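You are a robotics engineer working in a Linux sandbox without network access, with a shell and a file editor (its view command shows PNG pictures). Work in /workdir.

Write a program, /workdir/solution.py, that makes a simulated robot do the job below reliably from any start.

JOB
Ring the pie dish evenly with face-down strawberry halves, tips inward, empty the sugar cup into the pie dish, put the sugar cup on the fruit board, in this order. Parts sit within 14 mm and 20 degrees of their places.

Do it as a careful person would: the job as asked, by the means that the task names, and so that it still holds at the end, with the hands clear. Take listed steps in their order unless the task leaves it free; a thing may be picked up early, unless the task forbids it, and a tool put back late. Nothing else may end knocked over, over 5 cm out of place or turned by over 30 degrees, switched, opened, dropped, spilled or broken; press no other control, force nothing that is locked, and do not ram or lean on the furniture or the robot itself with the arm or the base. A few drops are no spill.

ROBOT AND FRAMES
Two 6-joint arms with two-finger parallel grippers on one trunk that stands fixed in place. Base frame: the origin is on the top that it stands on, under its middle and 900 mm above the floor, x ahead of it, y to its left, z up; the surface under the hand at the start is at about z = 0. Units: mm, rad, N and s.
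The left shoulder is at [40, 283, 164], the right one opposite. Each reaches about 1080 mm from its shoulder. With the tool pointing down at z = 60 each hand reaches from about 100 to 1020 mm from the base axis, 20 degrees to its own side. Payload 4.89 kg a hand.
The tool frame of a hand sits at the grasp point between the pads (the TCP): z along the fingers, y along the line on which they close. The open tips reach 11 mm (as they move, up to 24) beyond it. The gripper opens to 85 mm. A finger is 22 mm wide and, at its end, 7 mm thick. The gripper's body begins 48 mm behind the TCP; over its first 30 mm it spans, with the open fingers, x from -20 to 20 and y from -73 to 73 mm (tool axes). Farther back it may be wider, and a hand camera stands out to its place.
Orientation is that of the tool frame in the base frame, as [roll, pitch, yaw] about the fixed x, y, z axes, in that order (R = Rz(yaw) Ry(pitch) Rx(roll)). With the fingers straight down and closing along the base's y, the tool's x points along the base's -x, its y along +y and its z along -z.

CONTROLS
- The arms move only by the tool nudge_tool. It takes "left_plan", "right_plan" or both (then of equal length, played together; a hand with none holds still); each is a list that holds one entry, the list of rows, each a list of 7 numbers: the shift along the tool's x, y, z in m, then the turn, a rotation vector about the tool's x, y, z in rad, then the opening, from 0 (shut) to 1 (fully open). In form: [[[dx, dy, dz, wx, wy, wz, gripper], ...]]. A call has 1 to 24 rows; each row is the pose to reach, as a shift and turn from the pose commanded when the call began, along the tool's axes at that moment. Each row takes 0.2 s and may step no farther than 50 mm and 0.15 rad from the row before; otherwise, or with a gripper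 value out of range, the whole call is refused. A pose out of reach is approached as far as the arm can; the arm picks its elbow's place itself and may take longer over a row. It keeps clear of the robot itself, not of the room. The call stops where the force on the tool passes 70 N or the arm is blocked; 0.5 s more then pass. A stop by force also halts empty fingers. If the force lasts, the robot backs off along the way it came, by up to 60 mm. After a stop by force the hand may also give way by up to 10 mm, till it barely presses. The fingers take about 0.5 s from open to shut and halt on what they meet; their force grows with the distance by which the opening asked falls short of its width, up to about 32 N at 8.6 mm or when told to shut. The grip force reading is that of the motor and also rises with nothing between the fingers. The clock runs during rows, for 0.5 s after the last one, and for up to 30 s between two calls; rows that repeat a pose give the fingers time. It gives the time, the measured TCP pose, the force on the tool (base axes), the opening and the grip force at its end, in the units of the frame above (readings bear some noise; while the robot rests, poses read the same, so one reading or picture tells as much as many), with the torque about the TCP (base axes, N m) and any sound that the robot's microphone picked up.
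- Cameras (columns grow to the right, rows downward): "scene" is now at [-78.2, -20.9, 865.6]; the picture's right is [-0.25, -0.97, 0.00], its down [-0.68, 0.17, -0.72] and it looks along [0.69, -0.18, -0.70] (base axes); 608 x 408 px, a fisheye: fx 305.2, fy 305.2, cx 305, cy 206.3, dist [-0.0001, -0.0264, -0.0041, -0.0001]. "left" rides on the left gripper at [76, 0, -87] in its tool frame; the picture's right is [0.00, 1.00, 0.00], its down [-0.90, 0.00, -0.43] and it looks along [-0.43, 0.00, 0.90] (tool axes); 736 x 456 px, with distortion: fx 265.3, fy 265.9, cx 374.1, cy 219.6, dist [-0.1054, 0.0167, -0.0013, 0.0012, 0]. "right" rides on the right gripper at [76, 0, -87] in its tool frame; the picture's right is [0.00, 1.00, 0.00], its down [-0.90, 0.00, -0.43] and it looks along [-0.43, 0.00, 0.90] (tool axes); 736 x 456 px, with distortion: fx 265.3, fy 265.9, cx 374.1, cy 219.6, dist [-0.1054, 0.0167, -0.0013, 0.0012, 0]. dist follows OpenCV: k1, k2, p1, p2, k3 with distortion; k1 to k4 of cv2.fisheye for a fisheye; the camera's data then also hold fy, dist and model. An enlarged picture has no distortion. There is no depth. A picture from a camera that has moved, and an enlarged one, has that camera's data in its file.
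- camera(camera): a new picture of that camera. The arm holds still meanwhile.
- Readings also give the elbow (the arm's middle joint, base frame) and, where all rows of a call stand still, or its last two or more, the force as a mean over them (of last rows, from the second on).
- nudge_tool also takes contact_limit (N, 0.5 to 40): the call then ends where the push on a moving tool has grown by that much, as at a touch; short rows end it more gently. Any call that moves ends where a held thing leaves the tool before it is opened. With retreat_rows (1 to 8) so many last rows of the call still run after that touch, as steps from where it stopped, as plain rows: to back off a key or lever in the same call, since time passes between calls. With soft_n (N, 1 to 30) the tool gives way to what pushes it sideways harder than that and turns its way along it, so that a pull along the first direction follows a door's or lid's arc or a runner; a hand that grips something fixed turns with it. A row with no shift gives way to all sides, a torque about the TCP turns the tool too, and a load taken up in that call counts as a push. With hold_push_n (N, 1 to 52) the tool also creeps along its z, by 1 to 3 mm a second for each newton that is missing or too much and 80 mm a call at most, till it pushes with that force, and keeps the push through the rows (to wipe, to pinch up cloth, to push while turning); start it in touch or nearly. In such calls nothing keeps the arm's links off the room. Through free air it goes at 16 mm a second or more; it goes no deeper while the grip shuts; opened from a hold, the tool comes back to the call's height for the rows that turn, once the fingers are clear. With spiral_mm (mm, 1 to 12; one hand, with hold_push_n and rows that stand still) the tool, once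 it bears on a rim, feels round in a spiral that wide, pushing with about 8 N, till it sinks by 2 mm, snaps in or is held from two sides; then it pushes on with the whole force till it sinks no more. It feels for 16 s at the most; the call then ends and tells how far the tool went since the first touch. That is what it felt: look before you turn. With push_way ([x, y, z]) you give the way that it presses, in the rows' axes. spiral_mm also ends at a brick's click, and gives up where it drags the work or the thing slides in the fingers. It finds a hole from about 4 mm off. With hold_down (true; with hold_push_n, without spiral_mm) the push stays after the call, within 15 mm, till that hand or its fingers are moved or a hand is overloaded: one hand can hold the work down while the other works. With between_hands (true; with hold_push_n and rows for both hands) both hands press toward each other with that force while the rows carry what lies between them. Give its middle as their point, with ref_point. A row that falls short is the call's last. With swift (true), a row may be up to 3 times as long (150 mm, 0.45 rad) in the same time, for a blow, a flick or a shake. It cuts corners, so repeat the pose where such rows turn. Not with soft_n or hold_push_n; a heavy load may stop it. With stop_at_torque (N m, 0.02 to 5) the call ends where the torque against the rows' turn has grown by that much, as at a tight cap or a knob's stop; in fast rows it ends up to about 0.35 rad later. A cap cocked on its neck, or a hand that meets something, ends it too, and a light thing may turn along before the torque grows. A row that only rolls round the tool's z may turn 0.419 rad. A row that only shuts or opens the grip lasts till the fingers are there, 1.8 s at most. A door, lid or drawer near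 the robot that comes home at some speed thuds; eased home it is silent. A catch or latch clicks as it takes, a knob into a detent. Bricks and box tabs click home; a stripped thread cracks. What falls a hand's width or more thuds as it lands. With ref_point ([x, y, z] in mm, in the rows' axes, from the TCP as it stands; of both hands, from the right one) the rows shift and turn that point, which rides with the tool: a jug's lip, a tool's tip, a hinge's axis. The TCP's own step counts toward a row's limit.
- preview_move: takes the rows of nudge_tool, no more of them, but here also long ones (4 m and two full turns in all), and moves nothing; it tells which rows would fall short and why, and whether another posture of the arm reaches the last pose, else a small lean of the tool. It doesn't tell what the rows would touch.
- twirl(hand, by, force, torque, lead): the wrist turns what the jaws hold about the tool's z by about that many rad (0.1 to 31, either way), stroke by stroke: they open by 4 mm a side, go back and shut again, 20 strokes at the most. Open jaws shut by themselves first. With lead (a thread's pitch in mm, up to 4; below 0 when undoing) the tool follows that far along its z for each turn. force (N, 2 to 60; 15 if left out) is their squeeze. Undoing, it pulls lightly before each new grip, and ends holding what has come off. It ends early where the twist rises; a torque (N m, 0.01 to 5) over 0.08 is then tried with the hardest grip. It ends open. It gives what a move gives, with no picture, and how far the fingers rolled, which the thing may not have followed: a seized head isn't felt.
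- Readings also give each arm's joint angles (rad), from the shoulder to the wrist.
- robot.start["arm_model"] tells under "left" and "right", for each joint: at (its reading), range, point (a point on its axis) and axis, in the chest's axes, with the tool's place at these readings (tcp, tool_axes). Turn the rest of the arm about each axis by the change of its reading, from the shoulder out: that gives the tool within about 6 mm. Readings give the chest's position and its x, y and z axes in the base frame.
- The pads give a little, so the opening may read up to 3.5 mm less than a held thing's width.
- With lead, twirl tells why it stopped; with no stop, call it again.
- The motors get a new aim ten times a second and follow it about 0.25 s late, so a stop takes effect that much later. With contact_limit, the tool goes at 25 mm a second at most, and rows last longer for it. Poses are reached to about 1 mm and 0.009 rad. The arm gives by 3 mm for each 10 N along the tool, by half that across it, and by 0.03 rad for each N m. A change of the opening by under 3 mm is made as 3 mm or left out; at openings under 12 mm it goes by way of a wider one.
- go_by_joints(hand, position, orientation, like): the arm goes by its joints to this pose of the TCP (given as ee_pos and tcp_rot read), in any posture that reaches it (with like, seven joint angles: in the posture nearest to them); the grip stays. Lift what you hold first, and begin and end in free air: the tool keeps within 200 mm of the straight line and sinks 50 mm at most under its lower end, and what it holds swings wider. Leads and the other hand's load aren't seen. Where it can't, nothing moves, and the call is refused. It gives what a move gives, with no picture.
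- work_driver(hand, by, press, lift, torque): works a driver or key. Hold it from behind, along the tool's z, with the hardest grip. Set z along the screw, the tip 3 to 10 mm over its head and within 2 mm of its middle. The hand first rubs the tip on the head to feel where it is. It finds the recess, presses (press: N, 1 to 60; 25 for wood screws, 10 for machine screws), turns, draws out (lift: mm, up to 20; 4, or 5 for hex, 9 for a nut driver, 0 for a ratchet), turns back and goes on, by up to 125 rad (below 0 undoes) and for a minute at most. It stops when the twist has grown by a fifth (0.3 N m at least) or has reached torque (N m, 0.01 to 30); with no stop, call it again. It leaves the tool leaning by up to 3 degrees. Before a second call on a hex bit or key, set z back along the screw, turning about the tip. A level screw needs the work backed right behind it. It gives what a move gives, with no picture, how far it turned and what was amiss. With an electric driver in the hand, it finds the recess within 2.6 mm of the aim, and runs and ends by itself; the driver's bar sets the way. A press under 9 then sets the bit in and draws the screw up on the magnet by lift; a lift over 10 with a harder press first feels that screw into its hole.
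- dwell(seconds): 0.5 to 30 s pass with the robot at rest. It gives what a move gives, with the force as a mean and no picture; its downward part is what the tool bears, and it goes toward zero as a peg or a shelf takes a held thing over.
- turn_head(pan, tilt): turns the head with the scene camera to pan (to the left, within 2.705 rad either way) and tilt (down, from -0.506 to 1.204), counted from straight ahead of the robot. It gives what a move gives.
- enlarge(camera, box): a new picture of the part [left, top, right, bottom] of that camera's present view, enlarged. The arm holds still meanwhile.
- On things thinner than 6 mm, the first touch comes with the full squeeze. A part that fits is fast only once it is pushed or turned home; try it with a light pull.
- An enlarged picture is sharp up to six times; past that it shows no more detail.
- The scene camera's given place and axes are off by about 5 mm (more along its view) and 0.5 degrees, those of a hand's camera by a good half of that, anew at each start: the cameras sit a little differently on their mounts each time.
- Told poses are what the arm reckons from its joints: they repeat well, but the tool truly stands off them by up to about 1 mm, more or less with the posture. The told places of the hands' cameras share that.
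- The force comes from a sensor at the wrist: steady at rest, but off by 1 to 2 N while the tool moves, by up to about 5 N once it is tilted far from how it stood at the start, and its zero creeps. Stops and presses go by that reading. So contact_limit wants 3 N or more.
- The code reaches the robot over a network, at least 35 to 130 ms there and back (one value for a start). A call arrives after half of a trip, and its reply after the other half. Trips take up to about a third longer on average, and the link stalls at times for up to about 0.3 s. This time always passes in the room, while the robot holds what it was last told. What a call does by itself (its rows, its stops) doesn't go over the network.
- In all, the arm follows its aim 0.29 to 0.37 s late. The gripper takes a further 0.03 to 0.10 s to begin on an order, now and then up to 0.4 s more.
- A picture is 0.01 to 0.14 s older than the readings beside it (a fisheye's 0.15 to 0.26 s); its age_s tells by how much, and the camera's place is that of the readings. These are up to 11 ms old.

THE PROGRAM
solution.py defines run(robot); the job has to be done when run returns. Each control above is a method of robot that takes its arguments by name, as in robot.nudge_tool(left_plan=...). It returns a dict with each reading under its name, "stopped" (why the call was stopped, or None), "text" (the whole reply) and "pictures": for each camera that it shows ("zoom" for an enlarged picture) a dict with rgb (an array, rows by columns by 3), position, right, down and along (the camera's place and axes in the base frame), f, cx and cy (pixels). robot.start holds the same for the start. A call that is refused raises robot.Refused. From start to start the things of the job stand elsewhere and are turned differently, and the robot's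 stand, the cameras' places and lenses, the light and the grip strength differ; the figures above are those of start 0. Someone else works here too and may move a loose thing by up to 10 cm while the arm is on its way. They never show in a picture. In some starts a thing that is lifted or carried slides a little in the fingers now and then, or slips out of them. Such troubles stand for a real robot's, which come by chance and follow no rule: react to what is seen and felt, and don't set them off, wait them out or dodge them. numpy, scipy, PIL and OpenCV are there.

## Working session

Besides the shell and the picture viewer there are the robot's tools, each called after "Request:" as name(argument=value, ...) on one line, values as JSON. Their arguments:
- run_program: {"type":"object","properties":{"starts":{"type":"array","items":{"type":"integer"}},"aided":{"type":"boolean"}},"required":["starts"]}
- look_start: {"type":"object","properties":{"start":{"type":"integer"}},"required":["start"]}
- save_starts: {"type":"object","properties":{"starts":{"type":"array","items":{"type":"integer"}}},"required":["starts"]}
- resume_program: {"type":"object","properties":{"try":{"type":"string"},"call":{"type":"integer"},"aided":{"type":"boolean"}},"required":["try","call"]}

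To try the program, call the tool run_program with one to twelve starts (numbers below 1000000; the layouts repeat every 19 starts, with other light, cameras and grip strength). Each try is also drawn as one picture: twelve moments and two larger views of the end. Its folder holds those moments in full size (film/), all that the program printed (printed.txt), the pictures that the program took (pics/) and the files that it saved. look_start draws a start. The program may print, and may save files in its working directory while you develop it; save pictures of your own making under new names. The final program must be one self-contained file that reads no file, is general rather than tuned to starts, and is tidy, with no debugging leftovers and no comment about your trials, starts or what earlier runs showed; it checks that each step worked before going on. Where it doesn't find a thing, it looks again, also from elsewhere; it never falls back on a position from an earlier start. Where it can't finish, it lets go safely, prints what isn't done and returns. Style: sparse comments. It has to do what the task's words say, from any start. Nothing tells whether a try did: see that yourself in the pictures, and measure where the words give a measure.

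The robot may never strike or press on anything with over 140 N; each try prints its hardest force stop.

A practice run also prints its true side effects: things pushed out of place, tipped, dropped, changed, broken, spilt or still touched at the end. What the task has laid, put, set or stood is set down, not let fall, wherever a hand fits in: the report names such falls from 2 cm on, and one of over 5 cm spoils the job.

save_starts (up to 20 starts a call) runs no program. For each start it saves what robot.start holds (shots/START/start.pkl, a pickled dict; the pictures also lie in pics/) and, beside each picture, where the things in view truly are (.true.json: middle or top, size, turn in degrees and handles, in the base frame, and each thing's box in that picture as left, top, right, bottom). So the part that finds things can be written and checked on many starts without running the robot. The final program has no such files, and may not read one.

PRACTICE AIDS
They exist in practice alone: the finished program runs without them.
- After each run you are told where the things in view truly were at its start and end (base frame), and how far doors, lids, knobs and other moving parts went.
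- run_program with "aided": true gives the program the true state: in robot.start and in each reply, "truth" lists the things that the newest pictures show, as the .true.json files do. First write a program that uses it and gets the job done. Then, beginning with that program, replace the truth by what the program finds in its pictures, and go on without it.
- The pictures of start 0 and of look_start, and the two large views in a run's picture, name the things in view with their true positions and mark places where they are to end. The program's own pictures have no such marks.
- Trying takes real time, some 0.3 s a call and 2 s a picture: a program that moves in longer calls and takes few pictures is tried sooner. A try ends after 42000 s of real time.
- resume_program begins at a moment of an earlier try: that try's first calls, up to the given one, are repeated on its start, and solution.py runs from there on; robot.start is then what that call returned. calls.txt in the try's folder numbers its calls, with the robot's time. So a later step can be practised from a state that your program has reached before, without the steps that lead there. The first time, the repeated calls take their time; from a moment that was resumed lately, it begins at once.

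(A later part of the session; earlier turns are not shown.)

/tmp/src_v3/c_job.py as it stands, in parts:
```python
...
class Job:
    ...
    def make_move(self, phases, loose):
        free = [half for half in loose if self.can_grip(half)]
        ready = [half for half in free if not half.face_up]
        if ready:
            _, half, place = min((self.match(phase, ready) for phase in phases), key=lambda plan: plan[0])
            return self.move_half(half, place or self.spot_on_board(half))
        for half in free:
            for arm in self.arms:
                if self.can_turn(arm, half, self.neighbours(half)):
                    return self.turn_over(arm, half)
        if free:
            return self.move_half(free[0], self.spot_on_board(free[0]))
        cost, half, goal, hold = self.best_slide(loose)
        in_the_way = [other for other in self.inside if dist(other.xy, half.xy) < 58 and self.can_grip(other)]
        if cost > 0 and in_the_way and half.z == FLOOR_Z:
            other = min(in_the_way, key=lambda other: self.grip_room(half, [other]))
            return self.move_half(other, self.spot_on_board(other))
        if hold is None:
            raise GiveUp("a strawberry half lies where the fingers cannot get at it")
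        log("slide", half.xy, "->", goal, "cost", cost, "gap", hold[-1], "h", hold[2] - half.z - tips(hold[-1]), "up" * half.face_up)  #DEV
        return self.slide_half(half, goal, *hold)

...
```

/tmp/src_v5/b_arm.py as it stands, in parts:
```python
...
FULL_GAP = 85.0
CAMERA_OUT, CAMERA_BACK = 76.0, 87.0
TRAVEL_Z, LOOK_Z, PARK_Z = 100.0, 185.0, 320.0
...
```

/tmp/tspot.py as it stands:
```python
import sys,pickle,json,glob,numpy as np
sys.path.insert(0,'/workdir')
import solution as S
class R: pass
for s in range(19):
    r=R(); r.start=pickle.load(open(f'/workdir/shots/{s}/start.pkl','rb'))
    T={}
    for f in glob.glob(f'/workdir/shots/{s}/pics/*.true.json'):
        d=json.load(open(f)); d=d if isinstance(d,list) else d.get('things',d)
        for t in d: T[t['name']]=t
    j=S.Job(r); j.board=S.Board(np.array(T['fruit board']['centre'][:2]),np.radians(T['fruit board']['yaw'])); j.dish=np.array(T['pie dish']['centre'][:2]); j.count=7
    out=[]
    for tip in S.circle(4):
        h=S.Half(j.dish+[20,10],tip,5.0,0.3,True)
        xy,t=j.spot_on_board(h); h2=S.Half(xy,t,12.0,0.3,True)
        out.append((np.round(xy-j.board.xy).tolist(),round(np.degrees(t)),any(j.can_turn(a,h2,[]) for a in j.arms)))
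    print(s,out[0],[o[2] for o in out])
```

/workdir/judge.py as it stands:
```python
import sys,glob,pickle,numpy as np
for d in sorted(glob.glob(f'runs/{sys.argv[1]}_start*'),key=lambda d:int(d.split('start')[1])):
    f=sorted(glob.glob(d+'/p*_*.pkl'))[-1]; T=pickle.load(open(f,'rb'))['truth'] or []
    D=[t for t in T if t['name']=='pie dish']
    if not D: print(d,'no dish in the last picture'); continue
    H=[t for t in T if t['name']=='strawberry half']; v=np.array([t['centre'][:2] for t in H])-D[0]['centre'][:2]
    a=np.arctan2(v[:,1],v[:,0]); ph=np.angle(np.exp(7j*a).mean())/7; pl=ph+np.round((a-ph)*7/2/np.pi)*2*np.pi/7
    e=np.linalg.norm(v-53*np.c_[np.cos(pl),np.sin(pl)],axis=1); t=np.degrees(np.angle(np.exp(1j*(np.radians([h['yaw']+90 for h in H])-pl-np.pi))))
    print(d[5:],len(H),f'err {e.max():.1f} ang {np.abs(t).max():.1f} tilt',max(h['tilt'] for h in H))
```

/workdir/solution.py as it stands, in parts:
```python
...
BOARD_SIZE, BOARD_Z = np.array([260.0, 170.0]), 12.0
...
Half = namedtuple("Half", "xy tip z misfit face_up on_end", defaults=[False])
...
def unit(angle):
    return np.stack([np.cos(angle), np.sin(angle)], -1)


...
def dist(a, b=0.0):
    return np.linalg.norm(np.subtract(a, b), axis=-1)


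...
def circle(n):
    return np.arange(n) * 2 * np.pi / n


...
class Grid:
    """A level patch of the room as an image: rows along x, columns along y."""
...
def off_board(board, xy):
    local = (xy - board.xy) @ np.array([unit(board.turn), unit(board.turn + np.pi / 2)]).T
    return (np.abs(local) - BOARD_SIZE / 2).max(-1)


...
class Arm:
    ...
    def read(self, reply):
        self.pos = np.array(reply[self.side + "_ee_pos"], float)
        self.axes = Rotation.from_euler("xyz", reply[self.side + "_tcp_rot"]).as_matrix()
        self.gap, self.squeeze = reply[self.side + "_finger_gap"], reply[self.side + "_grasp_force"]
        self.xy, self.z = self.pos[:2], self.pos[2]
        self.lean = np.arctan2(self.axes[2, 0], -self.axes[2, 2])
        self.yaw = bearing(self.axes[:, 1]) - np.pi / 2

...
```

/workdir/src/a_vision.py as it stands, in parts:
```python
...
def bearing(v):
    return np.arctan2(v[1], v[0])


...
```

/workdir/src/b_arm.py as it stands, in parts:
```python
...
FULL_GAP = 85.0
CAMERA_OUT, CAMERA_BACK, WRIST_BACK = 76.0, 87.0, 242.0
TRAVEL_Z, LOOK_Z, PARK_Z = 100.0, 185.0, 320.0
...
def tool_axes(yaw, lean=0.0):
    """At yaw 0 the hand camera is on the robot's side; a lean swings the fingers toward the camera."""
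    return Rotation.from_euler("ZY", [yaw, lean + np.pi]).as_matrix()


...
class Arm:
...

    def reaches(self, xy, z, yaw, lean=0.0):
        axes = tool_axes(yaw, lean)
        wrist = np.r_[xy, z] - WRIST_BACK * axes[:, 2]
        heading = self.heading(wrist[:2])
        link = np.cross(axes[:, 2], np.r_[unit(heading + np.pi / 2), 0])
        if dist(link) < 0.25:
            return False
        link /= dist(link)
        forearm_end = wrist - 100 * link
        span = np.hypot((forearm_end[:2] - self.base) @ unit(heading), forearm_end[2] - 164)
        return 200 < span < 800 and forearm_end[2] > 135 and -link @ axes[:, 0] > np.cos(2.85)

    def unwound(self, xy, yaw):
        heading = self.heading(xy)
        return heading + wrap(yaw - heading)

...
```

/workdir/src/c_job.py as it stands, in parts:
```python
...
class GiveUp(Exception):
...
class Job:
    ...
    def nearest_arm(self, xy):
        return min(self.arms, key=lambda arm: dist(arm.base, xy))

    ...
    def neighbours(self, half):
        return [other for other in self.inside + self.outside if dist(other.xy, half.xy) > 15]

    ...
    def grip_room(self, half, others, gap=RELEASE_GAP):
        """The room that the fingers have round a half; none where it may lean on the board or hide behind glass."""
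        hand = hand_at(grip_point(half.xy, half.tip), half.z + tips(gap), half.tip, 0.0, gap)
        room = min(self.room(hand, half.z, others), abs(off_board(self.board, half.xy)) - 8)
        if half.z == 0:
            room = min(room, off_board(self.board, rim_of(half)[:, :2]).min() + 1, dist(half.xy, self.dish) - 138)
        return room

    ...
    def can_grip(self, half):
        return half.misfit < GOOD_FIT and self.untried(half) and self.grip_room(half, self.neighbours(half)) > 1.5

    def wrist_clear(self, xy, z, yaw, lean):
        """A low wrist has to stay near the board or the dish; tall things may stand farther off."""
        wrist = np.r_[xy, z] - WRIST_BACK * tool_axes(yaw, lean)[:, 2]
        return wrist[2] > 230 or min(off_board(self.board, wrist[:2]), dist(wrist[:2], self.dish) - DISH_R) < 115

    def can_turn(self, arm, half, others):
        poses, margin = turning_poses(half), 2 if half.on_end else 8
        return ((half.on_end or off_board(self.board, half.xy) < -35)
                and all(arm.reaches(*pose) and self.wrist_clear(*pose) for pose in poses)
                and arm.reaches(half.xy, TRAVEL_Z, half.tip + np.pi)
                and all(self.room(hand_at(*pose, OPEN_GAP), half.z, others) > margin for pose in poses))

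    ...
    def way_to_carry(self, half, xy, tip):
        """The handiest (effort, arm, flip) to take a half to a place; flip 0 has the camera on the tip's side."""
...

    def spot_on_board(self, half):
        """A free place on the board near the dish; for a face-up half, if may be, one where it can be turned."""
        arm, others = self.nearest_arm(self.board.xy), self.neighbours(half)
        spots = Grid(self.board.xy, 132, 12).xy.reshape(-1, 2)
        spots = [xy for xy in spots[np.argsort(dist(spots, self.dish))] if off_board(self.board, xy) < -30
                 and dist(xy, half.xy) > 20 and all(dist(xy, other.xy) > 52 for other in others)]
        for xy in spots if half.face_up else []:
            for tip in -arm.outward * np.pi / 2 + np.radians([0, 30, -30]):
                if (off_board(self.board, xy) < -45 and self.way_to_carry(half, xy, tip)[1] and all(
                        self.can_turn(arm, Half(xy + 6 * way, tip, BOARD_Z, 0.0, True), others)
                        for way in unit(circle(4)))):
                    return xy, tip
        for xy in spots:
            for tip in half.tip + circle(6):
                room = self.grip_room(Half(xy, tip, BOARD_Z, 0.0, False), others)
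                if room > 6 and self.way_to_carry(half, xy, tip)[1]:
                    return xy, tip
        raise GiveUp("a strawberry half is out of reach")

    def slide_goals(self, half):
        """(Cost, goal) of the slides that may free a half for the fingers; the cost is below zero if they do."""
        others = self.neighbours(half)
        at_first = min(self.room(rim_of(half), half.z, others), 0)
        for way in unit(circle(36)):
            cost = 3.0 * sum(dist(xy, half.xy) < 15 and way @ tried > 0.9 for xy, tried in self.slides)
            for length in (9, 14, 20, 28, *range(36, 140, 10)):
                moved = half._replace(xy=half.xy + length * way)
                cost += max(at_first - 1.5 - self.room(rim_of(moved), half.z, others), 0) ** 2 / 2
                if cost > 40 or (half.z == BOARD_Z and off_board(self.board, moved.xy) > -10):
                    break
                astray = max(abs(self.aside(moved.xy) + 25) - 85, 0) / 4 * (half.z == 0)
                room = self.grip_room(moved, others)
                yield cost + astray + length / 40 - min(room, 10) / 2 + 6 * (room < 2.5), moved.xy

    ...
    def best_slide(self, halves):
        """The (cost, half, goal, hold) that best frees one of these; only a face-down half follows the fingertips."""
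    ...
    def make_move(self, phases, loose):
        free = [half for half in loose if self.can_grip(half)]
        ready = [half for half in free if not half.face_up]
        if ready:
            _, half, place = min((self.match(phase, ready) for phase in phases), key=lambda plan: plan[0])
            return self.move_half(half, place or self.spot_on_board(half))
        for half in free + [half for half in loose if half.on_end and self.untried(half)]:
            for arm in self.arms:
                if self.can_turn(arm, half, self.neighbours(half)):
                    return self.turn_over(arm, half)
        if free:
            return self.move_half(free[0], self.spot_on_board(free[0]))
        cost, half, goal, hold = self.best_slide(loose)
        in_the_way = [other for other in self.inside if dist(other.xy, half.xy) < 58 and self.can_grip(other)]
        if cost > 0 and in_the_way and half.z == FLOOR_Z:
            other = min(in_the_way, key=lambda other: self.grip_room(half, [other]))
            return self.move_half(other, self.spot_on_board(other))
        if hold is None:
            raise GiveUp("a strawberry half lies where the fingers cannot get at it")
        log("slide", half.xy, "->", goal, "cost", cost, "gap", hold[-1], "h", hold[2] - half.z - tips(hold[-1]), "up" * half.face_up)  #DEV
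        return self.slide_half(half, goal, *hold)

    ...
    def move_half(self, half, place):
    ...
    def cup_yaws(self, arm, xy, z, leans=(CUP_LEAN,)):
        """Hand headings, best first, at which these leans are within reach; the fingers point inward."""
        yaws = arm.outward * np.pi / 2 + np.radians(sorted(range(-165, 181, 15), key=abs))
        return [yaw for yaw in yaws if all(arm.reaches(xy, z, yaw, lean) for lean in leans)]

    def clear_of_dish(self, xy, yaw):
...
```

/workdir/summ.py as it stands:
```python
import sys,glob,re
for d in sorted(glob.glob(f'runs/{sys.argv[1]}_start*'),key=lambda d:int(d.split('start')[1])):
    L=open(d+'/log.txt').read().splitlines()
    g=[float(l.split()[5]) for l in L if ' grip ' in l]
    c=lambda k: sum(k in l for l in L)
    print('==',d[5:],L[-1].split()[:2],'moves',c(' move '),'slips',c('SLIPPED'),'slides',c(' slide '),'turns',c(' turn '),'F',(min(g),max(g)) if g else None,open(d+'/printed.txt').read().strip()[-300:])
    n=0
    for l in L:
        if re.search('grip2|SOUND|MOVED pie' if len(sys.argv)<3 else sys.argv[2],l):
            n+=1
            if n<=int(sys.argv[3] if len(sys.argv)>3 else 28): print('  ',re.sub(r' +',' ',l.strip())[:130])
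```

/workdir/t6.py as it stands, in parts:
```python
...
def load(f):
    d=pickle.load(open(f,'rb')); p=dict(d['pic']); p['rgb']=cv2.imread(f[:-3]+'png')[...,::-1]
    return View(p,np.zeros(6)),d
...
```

```bash
cd /workdir && python3 - <<'E'
s=open('src/c_job.py').read()
a=s.index('    def spot_on_board(self, half):'); b=s.index('    def slide_goals(self, half):')
s=s[:a]+'''    def free_spots(self, half):
        """Places on the board with no other half near, the nearest to the dish first."""
        spots = Grid(self.board.xy, 132, 12).xy.reshape(-1, 2)
        return [xy for xy in spots[np.argsort(dist(spots, self.dish))] if off_board(self.board, xy) < -30
                and dist(xy, half.xy) > 20 and all(dist(xy, other.xy) > 52 for other in self.neighbours(half))]

    def turning_spot(self, half):
        arm, others = self.nearest_arm(self.board.xy), self.neighbours(half)
        for xy, tip in product(self.free_spots(half), -arm.outward * np.pi / 2 + np.radians([0, 30, -30])):
            if off_board(self.board, xy) < -45 and self.way_to_carry(half, xy, tip)[1] and all(
                    self.can_turn(arm, Half(xy + 6 * way, tip, BOARD_Z, 0.0, True), others) for way in unit(circle(4))):
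                return xy, tip
        return None

    def resting_spot(self, half):
        for xy, tip in product(self.free_spots(half), half.tip + circle(6)):
            room = self.grip_room(Half(xy, tip, BOARD_Z, 0.0, False), self.neighbours(half))
            if room > 6 and self.way_to_carry(half, xy, tip)[1]:
                return xy, tip
        raise GiveUp("a strawberry half is out of reach")

'''+s[b:]
for a,b in [
('''        free = [half for half in loose if self.can_grip(half)]
''','''        free = [half for half in loose if self.can_grip(half)]
        stuck = [half for half in loose if not self.can_grip(half)]
'''),
('place or self.spot_on_board(half))','place or self.resting_spot(half))'),
('''        for half in free + [half for half in loose if half.on_end''','''        for half in free + [half for half in stuck if half.on_end'''),
('''        if free:
            return self.move_half(free[0], self.spot_on_board(free[0]))
        cost, half, goal, hold = self.best_slide(loose)
''','''        for half in free:
            spot = self.turning_spot(half)
            if spot or half.z != BOARD_Z or not stuck:
                return self.move_half(half, spot or self.resting_spot(half))
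        cost, half, goal, hold = self.best_slide(stuck)
'''),
('self.spot_on_board(other)','self.resting_spot(other)'),
]:
    assert s.count(a)==1,a
    s=s.replace(a,b)
open('src/c_job.py','w').write(s)
E
python3 build.py final && awk 'length>120{print FILENAME": "FNR": "length}' solution.py; sed -i 's/spot_on_board/turning_spot/' /tmp/tspot.py; python3 /tmp/tspot.py | grep -c "True, True, True, True"; python3 build.py drop.py
```

```text
1245 lines
19
1367 lines
```

Request:
run_program(starts=[2,4,13,111,9], aided=true)

```text
start 2: the program ran to its end; ended at 467 s after 304 calls; force stops 0; side effects: none; picture: runs/048_start2/film.png
truly, at the start (base frame, mm): pie dish middle [670.0, -65.0, 20.0], turned 147.0 degrees; strawberry half middle [624.0, 346.0, 21.0], turned -70.0 degrees; strawberry half middle [613.0, 285.0, 21.0], turned 81.0 degrees; strawberry half middle [630.0, 224.0, 21.0], turned -94.0 degrees; strawberry half middle [632.0, 157.0, 21.0], turned -113.0 degrees; strawberry half middle [692.0, 319.0, 21.0], turned 121.0 degrees; strawberry half middle [708.0, 255.0, 21.0], turned -102.0 degrees; strawberry half middle [698.0, 193.0, 21.0], turned 119.0 degrees; sugar cup middle [629.0, -306.0, 17.0], turned 166.0 degrees; fruit board middle [661.0, 255.0, 6.0], turned -87.0 degrees; strawberry slice middle [385.0, -48.0, 70.0], turned -155.0 degrees; strawberry slice middle [383.0, -73.0, 54.0], turned -47.0 degrees; strawberry slice middle [394.0, -34.0, 60.0], turned 86.0 degrees; strawberry slice middle [372.0, -55.0, 60.0], turned 126.0 degrees; strawberry slice middle [366.0, -78.0, 55.0], turned -32.0 degrees; strawberry slice middle [393.0, -56.0, 48.0], turned -38.0 degrees
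truly, at the end (base frame, mm): pie dish middle [670.0, -65.0, 20.0], turned 147.0 degrees; strawberry half middle [671.0, -117.0, 14.0], turned 1.0 degrees; strawberry half middle [712.0, -98.0, 14.0], turned 50.0 degrees; strawberry half middle [631.0, -100.0, 14.0], turned -50.0 degrees; strawberry half middle [646.0, -17.0, 14.0], turned -154.0 degrees; strawberry half middle [722.0, -53.0, 14.0], turned 104.0 degrees; strawberry half middle [618.0, -56.0, 14.0], turned -102.0 degrees; strawberry half middle [692.0, -15.0, 14.0], turned 157.0 degrees; sugar cup middle [629.0, -306.0, 17.0], turned 166.0 degrees; fruit board middle [661.0, 255.0, 6.0], turned -87.0 degrees; sugar dish middle [435.0, -435.0, 23.0], turned -90.0 degrees; scraps tub lid middle [649.0, 650.0, 135.0], turned to -0.0 degrees (shut 0.0, open 108.0); strawberry middle [442.0, 403.0, 14.0], turned -71.0 degrees; kitchen scale tare button middle [564.0, -565.0, 19.0], slid to -0.0 (shut 0.0, open 2.0); strawberry middle [390.0, 395.0, 14.0], turned -74.0 degrees; strawberry clamshell middle [395.0, 371.0, 19.0], turned -81.0 degrees
truly, parts that move: scraps tub lid turns from 0 (shut) to 108 (open) degrees: -0 at the start, -0 to -0 on the way, -0 at the end; kitchen scale tare button slides from 0 (shut) to 2 (open) mm: -0 at the start, -0 to -0 on the way, -0 at the end; clamshell lid turns from 0 (shut) to 180 (open) degrees: 180 at the start, 180 to 180 on the way, 180 at the end

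start 4: the program ran to its end; ended at 450 s after 306 calls; force stops 0; side effects: none; picture: runs/048_start4/film.png
truly, at the start (base frame, mm): pie dish middle [656.0, -333.0, 20.0], turned 87.0 degrees; strawberry half middle [707.0, -126.0, 21.0], turned 119.0 degrees; strawberry half middle [707.0, -65.0, 21.0], turned -90.0 degrees; strawberry half middle [681.0, -7.0, 21.0], turned 95.0 degrees; strawberry half middle [668.0, 58.0, 21.0], turned 77.0 degrees; strawberry half middle [635.0, -111.0, 21.0], turned -50.0 degrees; strawberry half middle [609.0, -50.0, 21.0], turned 87.0 degrees; strawberry half middle [609.0, 12.0, 21.0], turned -51.0 degrees; sugar cup middle [631.0, -503.0, 17.0], turned 151.0 degrees; fruit board middle [655.0, -43.0, 6.0], turned 102.0 degrees; strawberry top middle [459.0, 81.0, 21.0], turned -116.0 degrees; strawberry top middle [484.0, 81.0, 13.0], turned -98.0 degrees; strawberry top middle [473.0, 137.0, 10.0], turned -101.0 degrees; strawberry top middle [446.0, 109.0, 10.0], turned -96.0 degrees; strawberry top middle [421.0, 79.0, 11.0], turned -111.0 degrees; clamshell lid middle [415.0, 96.0, 13.0], turned to 180.0 degrees (shut 0.0, open 180.0)
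truly, at the end (base frame, mm): pie dish middle [656.0, -333.0, 20.0], turned 87.0 degrees; strawberry half middle [645.0, -282.0, 14.0], turned -169.0 degrees; strawberry half middle [609.0, -311.0, 14.0], turned -112.0 degrees; strawberry half middle [690.0, -292.0, 14.0], turned 141.0 degrees; strawberry half middle [689.0, -374.0, 14.0], turned 39.0 degrees; strawberry half middle [644.0, -385.0, 14.0], turned -11.0 degrees; strawberry half middle [709.0, -335.0, 14.0], turned 90.0 degrees; strawberry half middle [607.0, -357.0, 14.0], turned -64.0 degrees; sugar cup middle [631.0, -503.0, 17.0], turned 151.0 degrees; fruit board middle [655.0, -43.0, 6.0], turned 102.0 degrees; scraps tub lid middle [649.0, 500.0, 135.0], turned to -0.0 degrees (shut 0.0, open 108.0); sugar dish middle [435.0, -585.0, 23.0], turned -90.0 degrees; scraps tub middle [650.0, 500.0, 64.0], turned -90.0 degrees; tea towel middle [345.0, 502.0, 3.0], its own corners [[178.0, 616.0, 1.0], [180.0, 611.0, 3.0], [187.0, 612.0, 4.0], [192.0, 612.0, 6.0]], 27% lying open; teaspoon middle [265.0, -600.0, 7.0], turned -15.0 degrees; scraps tub handle middle [698.0, 499.0, 47.0], turned to -138.0 degrees (shut -138.0, open 138.0)
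truly, parts that move: clamshell lid turns from 0 (shut) to 180 (open) degrees: 180 at the start, 180 to 180 on the way, 180 at the end; scraps tub lid turns from 0 (shut) to 108 (open) degrees: -0 at the start, -0 to -0 on the way, -0 at the end; scraps tub handle turns from -138 (shut) to 138 (open) degrees: -138 at the start, -138 to -138 on the way, -138 at the end; kitchen scale tare button slides from 0 (shut) to 2 (open) mm: -0 at the start, -0 to -0 on the way, -0 at the end

start 13: the program ran to its end; ended at 811 s after 508 calls; force stops 0; side effects: none; picture: runs/048_start13/film.png
truly, at the start (base frame, mm): pie dish middle [667.0, -147.0, 20.0], turned 4.0 degrees; strawberry half middle [706.0, 141.0, 21.0], turned 106.0 degrees; strawberry half middle [720.0, 201.0, 21.0], turned -103.0 degrees; strawberry half middle [708.0, 263.0, 21.0], turned 82.0 degrees; strawberry half middle [710.0, 330.0, 21.0], turned 63.0 degrees; strawberry half middle [639.0, 173.0, 21.0], turned -63.0 degrees; strawberry half middle [628.0, 238.0, 21.0], turned 74.0 degrees; strawberry half middle [642.0, 299.0, 21.0], turned -65.0 degrees; sugar cup middle [607.0, -356.0, 17.0], turned 125.0 degrees; fruit board middle [674.0, 235.0, 6.0], turned 89.0 degrees; strawberry slice middle [385.0, -148.0, 70.0], turned -155.0 degrees; strawberry slice middle [394.0, -134.0, 60.0], turned 86.0 degrees; strawberry slice middle [387.0, -131.0, 55.0], turned 4.0 degrees; strawberry slice middle [372.0, -155.0, 60.0], turned 126.0 degrees; strawberry slice middle [393.0, -156.0, 48.0], turned -38.0 degrees; strawberry slice middle [383.0, -173.0, 54.0], turned -47.0 degrees
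truly, at the end (base frame, mm): pie dish middle [666.0, -153.0, 20.0], turned 2.0 degrees; strawberry half middle [688.0, -201.0, 14.0], turned 22.0 degrees; strawberry half middle [624.0, -120.0, 14.0], turned -128.0 degrees; strawberry half middle [705.0, -120.0, 14.0], turned 130.0 degrees; strawberry half middle [643.0, -201.0, 14.0], turned -22.0 degrees; strawberry half middle [617.0, -165.0, 14.0], turned -75.0 degrees; strawberry half middle [665.0, -100.0, 14.0], turned -178.0 degrees; strawberry half middle [715.0, -165.0, 14.0], turned 76.0 degrees; sugar cup middle [607.0, -356.0, 17.0], turned 125.0 degrees; fruit board middle [674.0, 235.0, 6.0], turned 89.0 degrees; scraps tub lid middle [651.0, 551.0, 136.0], turned to -0.0 degrees (shut 0.0, open 108.0); sugar dish middle [435.0, -535.0, 23.0], turned -90.0 degrees; scraps tub middle [652.0, 551.0, 64.0], turned -90.0 degrees; tea towel middle [345.0, 552.0, 3.0], its own corners [[178.0, 666.0, 1.0], [180.0, 661.0, 3.0], [187.0, 662.0, 4.0], [191.0, 662.0, 6.0]], 27% lying open; teaspoon middle [265.0, -550.0, 7.0], turned -15.0 degrees; kitchen scale tare button middle [564.0, -665.0, 19.0], slid to -0.0 (shut 0.0, open 2.0)
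truly, parts that move: scraps tub lid turns from 0 (shut) to 108 (open) degrees: -0 at the start, -0 to -0 on the way, -0 at the end; kitchen scale tare button slides from 0 (shut) to 2 (open) mm: -0 at the start, -0 to -0 on the way, -0 at the end; clamshell lid turns from 0 (shut) to 180 (open) degrees: 180 at the start, 180 to 180 on the way, 180 at the end; scraps tub handle turns from -138 (shut) to 138 (open) degrees: -138 at the start, -138 to -138 on the way, -138 at the end

start 111: the program ran to its end; ended at 453 s after 306 calls; force stops 0; side effects: none; picture: runs/048_start111/film.png
truly, at the start (base frame, mm): pie dish middle [668.0, -215.0, 20.0], turned -165.0 degrees; strawberry half middle [605.0, 192.0, 21.0], turned -72.0 degrees; strawberry half middle [592.0, 132.0, 21.0], turned 79.0 degrees; strawberry half middle [607.0, 70.0, 21.0], turned -96.0 degrees; strawberry half middle [607.0, 3.0, 21.0], turned -115.0 degrees; strawberry half middle [672.0, 163.0, 21.0], turned 119.0 degrees; strawberry half middle [686.0, 98.0, 21.0], turned -104.0 degrees; strawberry half middle [674.0, 37.0, 21.0], turned 117.0 degrees; sugar cup middle [688.0, -430.0, 17.0], turned -7.0 degrees; fruit board middle [640.0, 100.0, 6.0], turned -89.0 degrees; kitchen scale middle [650.0, -560.0, 9.0], turned -90.0 degrees; kitchen scale tare button middle [564.0, -615.0, 19.0], slid to -0.0 (shut 0.0, open 2.0); strawberry top middle [459.0, 181.0, 21.0], turned -116.0 degrees; strawberry top middle [484.0, 181.0, 13.0], turned -98.0 degrees; sugar dish middle [435.0, -485.0, 23.0], turned -90.0 degrees; strawberry top middle [446.0, 209.0, 10.0], turned -96.0 degrees
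truly, at the end (base frame, mm): pie dish middle [668.0, -215.0, 20.0], turned -165.0 degrees; strawberry half middle [626.0, -248.0, 14.0], turned -51.0 degrees; strawberry half middle [667.0, -267.0, 14.0], turned 1.0 degrees; strawberry half middle [616.0, -203.0, 14.0], turned -104.0 degrees; strawberry half middle [710.0, -247.0, 14.0], turned 52.0 degrees; strawberry half middle [720.0, -204.0, 14.0], turned 102.0 degrees; strawberry half middle [644.0, -167.0, 14.0], turned -155.0 degrees; strawberry half middle [691.0, -168.0, 14.0], turned 153.0 degrees; sugar cup middle [688.0, -430.0, 17.0], turned -7.0 degrees; fruit board middle [640.0, 100.0, 6.0], turned -89.0 degrees; scraps tub lid middle [649.0, 600.0, 135.0], turned to -0.0 degrees (shut 0.0, open 108.0); sugar dish middle [435.0, -485.0, 23.0], turned -90.0 degrees; scraps tub middle [650.0, 600.0, 64.0], turned -90.0 degrees; kitchen scale tare button middle [564.0, -615.0, 19.0], slid to -0.0 (shut 0.0, open 2.0); strawberry middle [442.0, 353.0, 14.0], turned -71.0 degrees; tea towel middle [345.0, 602.0, 3.0], its own corners [[178.0, 716.0, 1.0], [180.0, 711.0, 3.0], [187.0, 712.0, 4.0], [192.0, 712.0, 6.0]], 27% lying open
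truly, parts that move: kitchen scale tare button slides from 0 (shut) to 2 (open) mm: -0 at the start, -0 to -0 on the way, -0 at the end; clamshell lid turns from 0 (shut) to 180 (open) degrees: 180 at the start, 180 to 180 on the way, 180 at the end; scraps tub lid turns from 0 (shut) to 108 (open) degrees: -0 at the start, -0 to -0 on the way, -0 at the end

start 9: the program ran to its end; ended at 616 s after 395 calls; force stops 0; side effects: none; picture: runs/048_start9/film.png
truly, at the start (base frame, mm): pie dish middle [668.0, -72.0, 20.0], turned -89.0 degrees; strawberry half middle [660.0, 108.0, 21.0], turned 86.0 degrees; strawberry half middle [694.0, 159.0, 21.0], turned -123.0 degrees; strawberry half middle [704.0, 222.0, 21.0], turned 62.0 degrees; strawberry half middle [729.0, 283.0, 21.0], turned 43.0 degrees; strawberry half middle [608.0, 160.0, 21.0], turned -83.0 degrees; strawberry half middle [620.0, 225.0, 21.0], turned 54.0 degrees; strawberry half middle [654.0, 278.0, 21.0], turned -85.0 degrees; sugar cup middle [624.0, -265.0, 17.0], turned -41.0 degrees; fruit board middle [662.0, 206.0, 6.0], turned 69.0 degrees; strawberry slice middle [394.0, 66.0, 60.0], turned 86.0 degrees; sugar dish middle [435.0, -335.0, 23.0], turned -90.0 degrees; strawberry slice middle [385.0, 52.0, 70.0], turned -155.0 degrees; tablespoon middle [405.0, 154.0, 28.0], turned -178.0 degrees; strawberry top middle [459.0, 331.0, 21.0], turned -116.0 degrees; strawberry slice middle [387.0, 68.0, 55.0], turned 4.0 degrees
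truly, at the end (base frame, mm): pie dish middle [668.0, -72.0, 20.0], turned -89.0 degrees; strawberry half middle [720.0, -61.0, 14.0], turned 103.0 degrees; strawberry half middle [626.0, -105.0, 14.0], turned -50.0 degrees; strawberry half middle [689.0, -26.0, 14.0], turned 154.0 degrees; strawberry half middle [668.0, -124.0, 14.0], turned 1.0 degrees; strawberry half middle [644.0, -25.0, 14.0], turned -153.0 degrees; strawberry half middle [709.0, -104.0, 14.0], turned 54.0 degrees; strawberry half middle [614.0, -63.0, 14.0], turned -101.0 degrees; sugar cup middle [624.0, -265.0, 17.0], turned -41.0 degrees; fruit board middle [662.0, 206.0, 6.0], turned 69.0 degrees; strawberry middle [442.0, 503.0, 14.0], turned -71.0 degrees; strawberry middle [390.0, 495.0, 14.0], turned -74.0 degrees; strawberry middle [448.0, 456.0, 15.0], turned 76.0 degrees; strawberry clamshell middle [395.0, 471.0, 19.0], turned -81.0 degrees; strawberry middle [404.0, 450.0, 15.0], turned -106.0 degrees; strawberry middle [339.0, 483.0, 15.0], turned 131.0 degrees
truly, parts that move: kitchen scale tare button slides from 0 (shut) to 2 (open) mm: -0 at the start, -0 to -0 on the way, -0 at the end; clamshell lid turns from 0 (shut) to 180 (open) degrees: 180 at the start, 180 to 180 on the way, 180 at the end
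```

```bash
cd /workdir && python3 judge.py 048 && python3 summ.py 048 "NOGRIP|slide|turn|replan|not seen|SOUND|MOVED| up$|left the tool|blocked|Error" 40
```

```text
048_start2 7 err 1.7 ang 3.0 tilt 0
048_start4 7 err 1.7 ang 4.1 tilt 0
048_start9 7 err 3.0 ang 1.8 tilt 0
048_start13 7 err 2.8 ang 4.0 tilt 0
048_start111 7 err 1.3 ang 1.2 tilt 0
== 048_start2 ['462.2', 'c303'] moves 11 slips 3 slides 0 turns 1 F (0.8, 1.8) 
   66.3 c41 p12 move left [685.3 -55. ] -> [681.4 181.6] flip 0 up
   385.0 c259 p43 turn left [681.5 182.4]
   417.8 c275 p44 turned -0.1 1.1
== 048_start4 ['446.1', 'c305'] moves 12 slips 3 slides 0 turns 1 F (1.1, 2.7) 
   57.6 c40 p13 move right [ 668.4 -306.1] -> [ 651. -141.1] flip 0 up
   277.8 c198 p37 move right [ 643.9 -154.1] -> [618. -43.1] flip 0 up
   377.5 c265 p47 turn right [617.1 -43.9]
   403.1 c277 p48 turned -0.1 1.1
== 048_start9 ['611.0', 'c394'] moves 12 slips 3 slides 2 turns 2 F (1.1, 1.9) 
   305.9 c211 p45 slide [599. 30.3] -> [553.7 38.2] cost -3.4 gap 43 h 3.5 up
   333.7 c227 p50 move left [558.4 38.3] -> [638. 135.5] flip 0 up
   373.0 c254 p56 turn left [635.9 135.1]
   409.6 c272 p57 turned 0.1 0.8
   452.5 c303 p64 slide [664.1 49.7] -> [569.5 66.4] cost -2.6 gap 46 h 3.5 up
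   480.4 c318 p68 move left [574.4 65.2] -> [637.5 135. ] flip 0 up
   534.5 c351 p72 turn left [636.6 135.7]
   565.3 c365 p73 turned 0 0.6
== 048_start13 ['806.9', 'c507'] moves 13 slips 4 slides 6 turns 4 F (1.1, 2.2) 
   58.4 c36 p10 MOVED pie dish (667.0 -147.0 20.0) (666.0 -153.0 20.0) 0
   262.1 c190 p46 slide [ 699.6 -128.9] -> [ 664.4 -158.5] cost -3.9 gap 43 h 3.5 up
   280.2 c198 p47 move left [ 667.9 -156.5] -> [662.7 151.4] flip 0 up
   358.5 c251 p57 turn left [663.6 149.8]
   373.0 c257 p58 stopped [663.1 169.4 63.1] stopped in row 11 (left hand): the arm was blocked (forearm on something outside); the c
   388.8 c269 p63 move left [606.6 1.6] -> [710.2 185.9] flip 0 up
   441.6 c301 p69 turn left [710.2 185.7]
   468.1 c314 p70 turned 0.1 1.2
   513.0 c345 p77 slide [663.3 149.9] -> [672.3 149.9] cost -4.8 gap 43 h 3.5 up
   538.9 c359 p81 turn left [668.6 151.9]
   553.5 c365 p82 stopped [664.1 167.2 60. ] stopped in row 11 (left hand): the arm was blocked (forearm on something outside); the c
   568.8 c377 p87 slide [669.4 149.5] -> [677.2 154. ] cost -4.8 gap 46 h 3.5 up
   595.3 c391 p91 turn left [673. 156.]
   621.9 c402 p92 turned -0.5 1.0
   683.6 c443 p103 slide [742.8 -69.8] -> [729.6 5. ] cost -3.0 gap 14.0 h 15.0
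   714.5 c457 p107 slide [740.3 -57.3] -> [685.1 8.6] cost -2.9 gap 14.0 h 15.0
   742.4 c471 p111 slide [709.2 -21.4] -> [727.2 0. ] cost -4.3 gap 14.0 h 15.0
== 048_start111 ['450.0', 'c305'] moves 10 slips 3 slides 3 turns 0 F (1.0, 2.0) 
   314.6 c218 p49 slide [692.1 -88.3] -> [699. -69.5] cost -4.5 gap 14.0 h 15.0
   342.4 c234 p54 slide [695.4 -80. ] -> [706.1 -71. ] cost -4.7 gap 14.0 h 15.0
   396.6 c270 p62 slide [544.5 -55.1] -> [544.5 -83.1] cost -4.3 gap 14.0 h 15.0
```

```bash
cd /workdir && cat > solution.py <<'E'
import cv2, pickle
def run(robot):
    r=robot.dwell(seconds=0.5)
    print({k:r[k] for k in r if k.startswith('left')})
    pickle.dump({k:r[k] for k in r if k!='pictures'},open('r.pkl','wb'))
    robot.turn_head(pan=0.55,tilt=0.85)
    p=robot.camera(camera='scene'); cv2.imwrite('scene.png',p['pictures']['scene']['rgb'][...,::-1])
    print([t for t in p['truth'] if 'tub' in t['name']])
    p=robot.enlarge(camera='scene',box=[180,60,430,260]); cv2.imwrite('zoom.png',p['pictures']['zoom']['rgb'][...,::-1])
E
grep -E "^ *25[4-8]\b" runs/048_start13/calls.txt | cut -c1-200; python3 -c "
import pickle;d=pickle.load(open('shots/13/start.pkl','rb'));print(d['arm_model']['left'])"
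```

```text
254 366.8 s nudge_tool
255 366.9 s enlarge
256 369.4 s nudge_tool
257 373.0 s nudge_tool
258 374.1 s nudge_tool
{'at': [0.05061, -0.10228, 0.0, 1.49505, 1.39312, 1.57062, 0.05044], 'range': [[-2.96706, 2.96706], [-1.65806, 1.95477], [0.0, 0.0], [0.03491, 2.86234], [-1.15192, 4.76475], [-2.96706, 2.96706], [-3.05433, 3.05433]], 'point': [[60.0, 420.0, 0.0], [53.0, 282.2, 0.0], [53.0, 282.2, 0.0], [16.3, 415.2, 422.8], [401.6, 395.7, 492.3], [395.2, 268.8, 492.3], [495.1, 263.7, 392.3]], 'axis': [[0.0, 0.0, -1.0], [0.0507, 0.9987, 0.0], [0.0, 0.0, 0.0], [0.0507, 0.9987, 0.0], [-0.0507, -0.9987, 0.0], [0.9987, -0.0507, 0.0003], [-0.0003, 0.0002, 1.0]], 'slides': [False, False, False, False, False, False, False], 'tcp': [495.1, 263.7, 250.2], 'tool_axes': [[-1.0, 0.0003, -0.0003], [0.0003, 1.0, -0.0002], [0.0003, -0.0002, -1.0]]}
```

Request:
resume_program(try="048_start13", call=257, aided=true)

```text
start 13: the program ran to its end; ended at 375 s after 4 calls; force stops 0; side effects: none; picture: runs/049_start13/film.png
truly, at the start (base frame, mm): pie dish middle [667.0, -147.0, 20.0], turned 4.0 degrees; strawberry half middle [706.0, 141.0, 21.0], turned 106.0 degrees; strawberry half middle [720.0, 201.0, 21.0], turned -103.0 degrees; strawberry half middle [708.0, 263.0, 21.0], turned 82.0 degrees; strawberry half middle [710.0, 330.0, 21.0], turned 63.0 degrees; strawberry half middle [639.0, 173.0, 21.0], turned -63.0 degrees; strawberry half middle [628.0, 238.0, 21.0], turned 74.0 degrees; strawberry half middle [642.0, 299.0, 21.0], turned -65.0 degrees; sugar cup middle [607.0, -356.0, 17.0], turned 125.0 degrees; fruit board middle [674.0, 235.0, 6.0], turned 89.0 degrees; strawberry slice middle [385.0, -148.0, 70.0],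 turned -155.0 degrees; strawberry slice middle [394.0, -134.0, 60.0], turned 86.0 degrees; strawberry slice middle [387.0, -131.0, 55.0], turned 4.0 degrees; strawberry slice middle [372.0, -155.0, 60.0], turned 126.0 degrees; strawberry slice middle [393.0, -156.0, 48.0], turned -38.0 degrees; strawberry slice middle [383.0, -173.0, 54.0], turned -47.0 degrees
truly, at the end (base frame, mm): pie dish middle [666.0, -153.0, 20.0], turned 2.0 degrees; strawberry half middle [664.0, 151.0, 19.0], turned -1.0 degrees; strawberry half middle [624.0, -120.0, 14.0], turned -128.0 degrees; strawberry half middle [743.0, -69.0, 9.0], turned -123.0 degrees; strawberry half middle [643.0, -201.0, 14.0], turned -22.0 degrees; strawberry half middle [617.0, -165.0, 14.0], turned -75.0 degrees; strawberry half middle [665.0, -100.0, 14.0], turned -178.0 degrees; strawberry half middle [606.0, 2.0, 7.0], turned -177.0 degrees; sugar cup middle [607.0, -356.0, 17.0], turned 125.0 degrees; fruit board middle [674.0, 235.0, 6.0], turned 89.0 degrees; strawberry top middle [484.0, 131.0, 13.0], turned -98.0 degrees; strawberry top middle [473.0, 188.0, 10.0], turned -101.0 degrees; strawberry top middle [459.0, 131.0, 21.0], turned -116.0 degrees; strawberry top middle [446.0, 160.0, 10.0], turned -96.0 degrees; strawberry middle [447.0, 256.0, 15.0], turned 76.0 degrees; strawberry top middle [421.0, 129.0, 11.0], turned -111.0 degrees
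truly, parts that move: scraps tub lid turns from 0 (shut) to 108 (open) degrees: -0 at the start, -0 to -0 on the way, -0 at the end; kitchen scale tare button slides from 0 (shut) to 2 (open) mm: -0 at the start, -0 to -0 on the way, -0 at the end; clamshell lid turns from 0 (shut) to 180 (open) degrees: 180 at the start, 180 to 180 on the way, 180 at the end; scraps tub handle turns from -138 (shut) to 138 (open) degrees: -138 at the start, -138 to -138 on the way, -138 at the end
{'left_ee_pos': [663.0, 169.4, 62.9], 'left_tcp_rot': [-3.102, -1.093, -1.605], 'left_contact_force': [-3.3, -1.5, 0.6], 'left_mean force': [-2.97, -1.38, 0.49], 'left_moment': [0.27, -0.18, 0.43], 'left_finger_gap': 47.2, 'left_grasp_force': 0.0, 'left_joint angles': [-0.166, 0.62, 0.0, 1.85, 2.18, 0.501, 1.222], 'left_elbow': [305.1, 453.8, 510.1]}
[]
```

```bash
cd /workdir && ls runs/049_start13 && python3 - <<'E'
import pickle,numpy as np
from scipy.spatial.transform import Rotation as R
np.set_printoptions(precision=0,suppress=True)
m=pickle.load(open('shots/13/start.pkl','rb'))['arm_model']['left']
q=[-0.166,0.62,0,1.85,2.18,0.501,1.222]
P=np.array(m['point']+[m['tcp']],float); A=np.array(m['axis'],float)
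for i in range(7):
    r=R.from_rotvec(A[i]*(q[i]-m['at'][i]))
    P[i+1:]=P[i]+r.apply(P[i+1:]-P[i]); A[i+1:]=r.apply(A[i+1:]) if i<6 else A[i+1:]
print(P+[0,0,164])
E
grep -h -o '"name": "scraps tub"[^}]*' -r shots/*/pics/*.true.json | head -2; python3 - <<'E'
import pickle,glob
for f in sorted(glob.glob('/workdir/runs/048_start13/p*.pkl'))[::-1]:
    T=[t for t in pickle.load(open(f,'rb'))['truth'] or [] if 'tub' in t['name']]
    if len(T)>1: print(T); break
E
```

```text
calls.txt
film
film.png
pics
printed.txt
r.pkl
scene.png
solution.py
zoom.png
[[ 60. 420. 164.]
 [ 83. 284. 164.]
 [ 83. 284. 164.]
 [305. 454. 510.]
 [545. 494. 203.]
 [566. 369. 203.]
 [662. 296. 128.]
 [663. 170.  63.]]
[{'name': 'scraps tub lid', 'centre': [651.0, 551.0, 136.0], 'handles': [[581.0, 551.0, 134.0]], 'moves': 'turns', 'axis': [0.0, 1.0, 0.0], 'pivot': [717.0, 551.0, 130.0], 'now': -0.0, 'shut_open': [0.0, 108.0]}, {'name': 'scraps tub', 'centre': [652.0, 551.0, 64.0], 'size': [156.0, 130.0, 128.0], 'yaw': -90.0, 'tilt': 0, 'foot_top_z': [0.0, 128.0]}]
```

View /workdir/runs/049_start13/zoom.png

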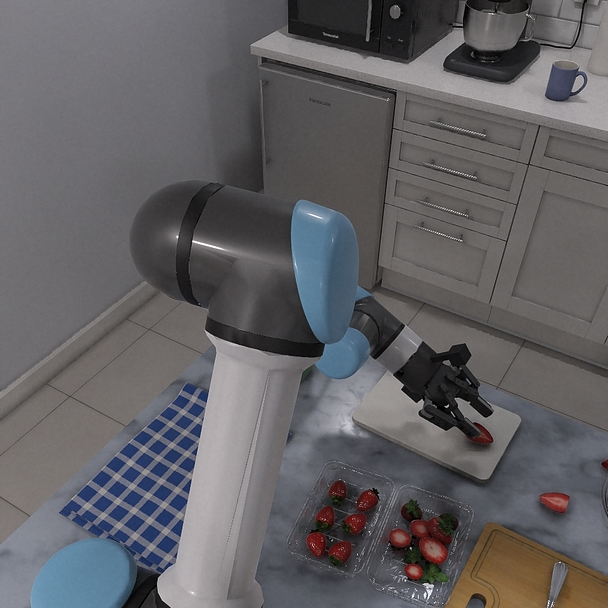

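```bash
cd /workdir && python3 - <<'E'
def edit(path, pairs):
    s=open(path).read()
    for a,b in pairs:
        assert s.count(a)==1,(path,a,s.count(a))
        s=s.replace(a,b)
    open(path,'w').write(s)
s=open('src/b_arm.py').read()
a=s.index('    def reaches(self'); b=s.index('    def unwound(self')
s=s[:a]+'''    def joints_at(self, xy, z, yaw, lean):
        """Where the wrist and the forearm's end are at a pose, or None if it is out of reach."""
        axes = tool_axes(yaw, lean)
        wrist = np.r_[xy, z] - 242 * axes[:, 2]
        heading = self.heading(wrist[:2])
        across = np.r_[unit(heading + np.pi / 2), 0]
        link = np.cross(axes[:, 2], across)
        if dist(link) < 0.25:
            return None
        link /= dist(link)
        forearm_end = wrist - 100 * link + 127 * self.outward * across
        span = np.hypot((forearm_end[:2] - self.base) @ unit(heading), forearm_end[2] - 164)
        if 200 < span < 800 and forearm_end[2] > 135 and -link @ axes[:, 0] > np.cos(2.85):
            return wrist, forearm_end
        return None

    def reaches(self, xy, z, yaw, lean=0.0):
        return self.joints_at(xy, z, yaw, lean) is not None

'''+s[b:]
s=s.replace('CAMERA_OUT, CAMERA_BACK, WRIST_BACK = 76.0, 87.0, 242.0','CAMERA_OUT, CAMERA_BACK = 76.0, 87.0')
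open('src/b_arm.py','w').write(s)
s=open('src/c_job.py').read()
a=s.index('    def wrist_clear(self'); b=s.index('    def can_turn(self')
s=s[:a]+'''    def arm_fits(self, arm, *pose):
        """Whether the arm reaches a pose without hanging low past the board's far end, where tall things stand."""
        joints, way = arm.joints_at(*pose), unit(bearing(self.board.xy - self.dish))
        return bool(joints) and all(joint[2] > 220 or (joint[:2] - self.board.xy) @ way < 175 for joint in joints)

'''+s[b:]
open('src/c_job.py','w').write(s)
edit('src/c_job.py',[
('all(arm.reaches(*pose) and self.wrist_clear(*pose) for pose in poses)','all(self.arm_fits(arm, *pose) for pose in poses)'),
('-arm.outward * np.pi / 2 + np.radians([0, 30, -30])):','-arm.outward * np.radians([120, 135, 105, 90, 60])):'),
('''        return [yaw for yaw in yaws if all(arm.reaches(xy, z, yaw, lean) for lean in leans)]
''','''        return [yaw for yaw in yaws if all(self.arm_fits(arm, xy, z, yaw, lean) for lean in leans)]
'''),
])
E
python3 build.py final && awk 'length>120{print FILENAME": "FNR": "length}' solution.py; cat >> /tmp/tspot.py <<'E'
    cup=np.array(T['sugar cup']['centre'][:2])
    print('    cup yaws',[[round(np.degrees(y)) for y in j.cup_yaws(a,xy,z)[:2]] for a in j.arms for xy,z in ((cup,30),(j.board.xy,42))],
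          'dish',[[round(np.degrees(y)) for y in j.cup_yaws(a,j.dish,110,[S.CUP_LEAN,0,S.POUR_LEAN])[:1]] for a in j.arms],
          'spots',sum(1 for xy in j.free_spots(h) if S.off_board(j.board,xy)<-45 and any(j.can_turn(a,S.Half(xy,-a.outward*np.radians(t),12.,.3,True),[]) for a in [j.nearest_arm(j.board.xy)] for t in (120,135,105,90,60))))
E
python3 /tmp/tspot.py
```

```text
1252 lines
0 ([-12.0, -84.0], -135, True) [True, True, True, True]
    cup yaws [[60], [45, 30], [-90, -105], [-75, -60]] dish [[60], [-90]] spots 51
1 ([12.0, -84.0], -135, True) [True, True, True, True]
    cup yaws [[75], [60, 45], [-90, -105], [-75, -60]] dish [[60], [-90]] spots 58
2 ([12.0, -84.0], -120, True) [True, True, True, True]
    cup yaws [[60], [60, 45], [-90, -105], [-75, -60]] dish [[60], [-90]] spots 60
3 ([12.0, -84.0], -135, True) [True, True, True, True]
    cup yaws [[], [60, 45], [-90, -105], [-75, -60]] dish [[45], [-90]] spots 69
4 ([0.0, -84.0], 135, True) [True, True, True, True]
    cup yaws [[], [45, 30], [-90, -105], [-90, -75]] dish [[], [-90]] spots 71
5 ([0.0, -84.0], -135, True) [True, True, True, True]
    cup yaws [[60, 45], [60, 45], [-90, -105], [-75, -60]] dish [[45], [-90]] spots 50
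6 ([36.0, -72.0], -135, True) [True, True, True, True]
    cup yaws [[], [60, 45], [-90, -105], [-90, -75]] dish [[], [-90]] spots 47
7 ([24.0, -84.0], -120, True) [True, True, True, True]
    cup yaws [[60, 45], [60, 45], [-90, -105], [-75, -60]] dish [[60], [-90]] spots 62
8 ([-12.0, -84.0], -135, True) [True, True, True, True]
    cup yaws [[60, 45], [45, 30], [-90, -105], [-75, -60]] dish [[60], [-90]] spots 49
9 ([0.0, -84.0], -135, True) [True, True, True, True]
    cup yaws [[60, 45], [60, 45], [-90, -105], [-75, -60]] dish [[60], [-90]] spots 55
10 ([24.0, -84.0], -135, True) [True, True, True, True]
    cup yaws [[], [60, 45], [-90, -105], [-90, -75]] dish [[], [-90]] spots 61
11 ([12.0, -84.0], -135, True) [True, True, True, True]
    cup yaws [[60, 45], [60, 45], [-90, -105], [-75, -60]] dish [[60], [-90]] spots 58
12 ([0.0, -84.0], -135, True) [True, True, True, True]
    cup yaws [[60], [60, 45], [-90, -105], [-75, -60]] dish [[45], [-90]] spots 55
13 ([-12.0, -84.0], -120, True) [True, True, True, True]
    cup yaws [[60], [45, 30], [-90, -105], [-75, -60]] dish [[45], [-90]] spots 56
14 ([-12.0, -84.0], -135, True) [True, True, True, True]
    cup yaws [[60], [45, 30], [-90, -105], [-90, -75]] dish [[], [-90]] spots 51
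15 ([-24.0, -84.0], -135, True) [True, True, True, True]
    cup yaws [[], [45, 30], [-90, -105], [-90, -75]] dish [[], [-90]] spots 31
16 ([24.0, -84.0], -135, True) [True, True, True, True]
    cup yaws [[], [60, 45], [-90, -105], [-90, -75]] dish [[], [-90]] spots 67
17 ([-24.0, -72.0], -135, True) [True, True, True, True]
    cup yaws [[75, 60], [45, 30], [-90, -105], [-75, -60]] dish [[60], [-90]] spots 25
18 ([-12.0, -84.0], -135, True) [True, True, True, True]
    cup yaws [[], [45, 30], [-90, -105], [-75, -60]] dish [[60], [-90]] spots 50
```

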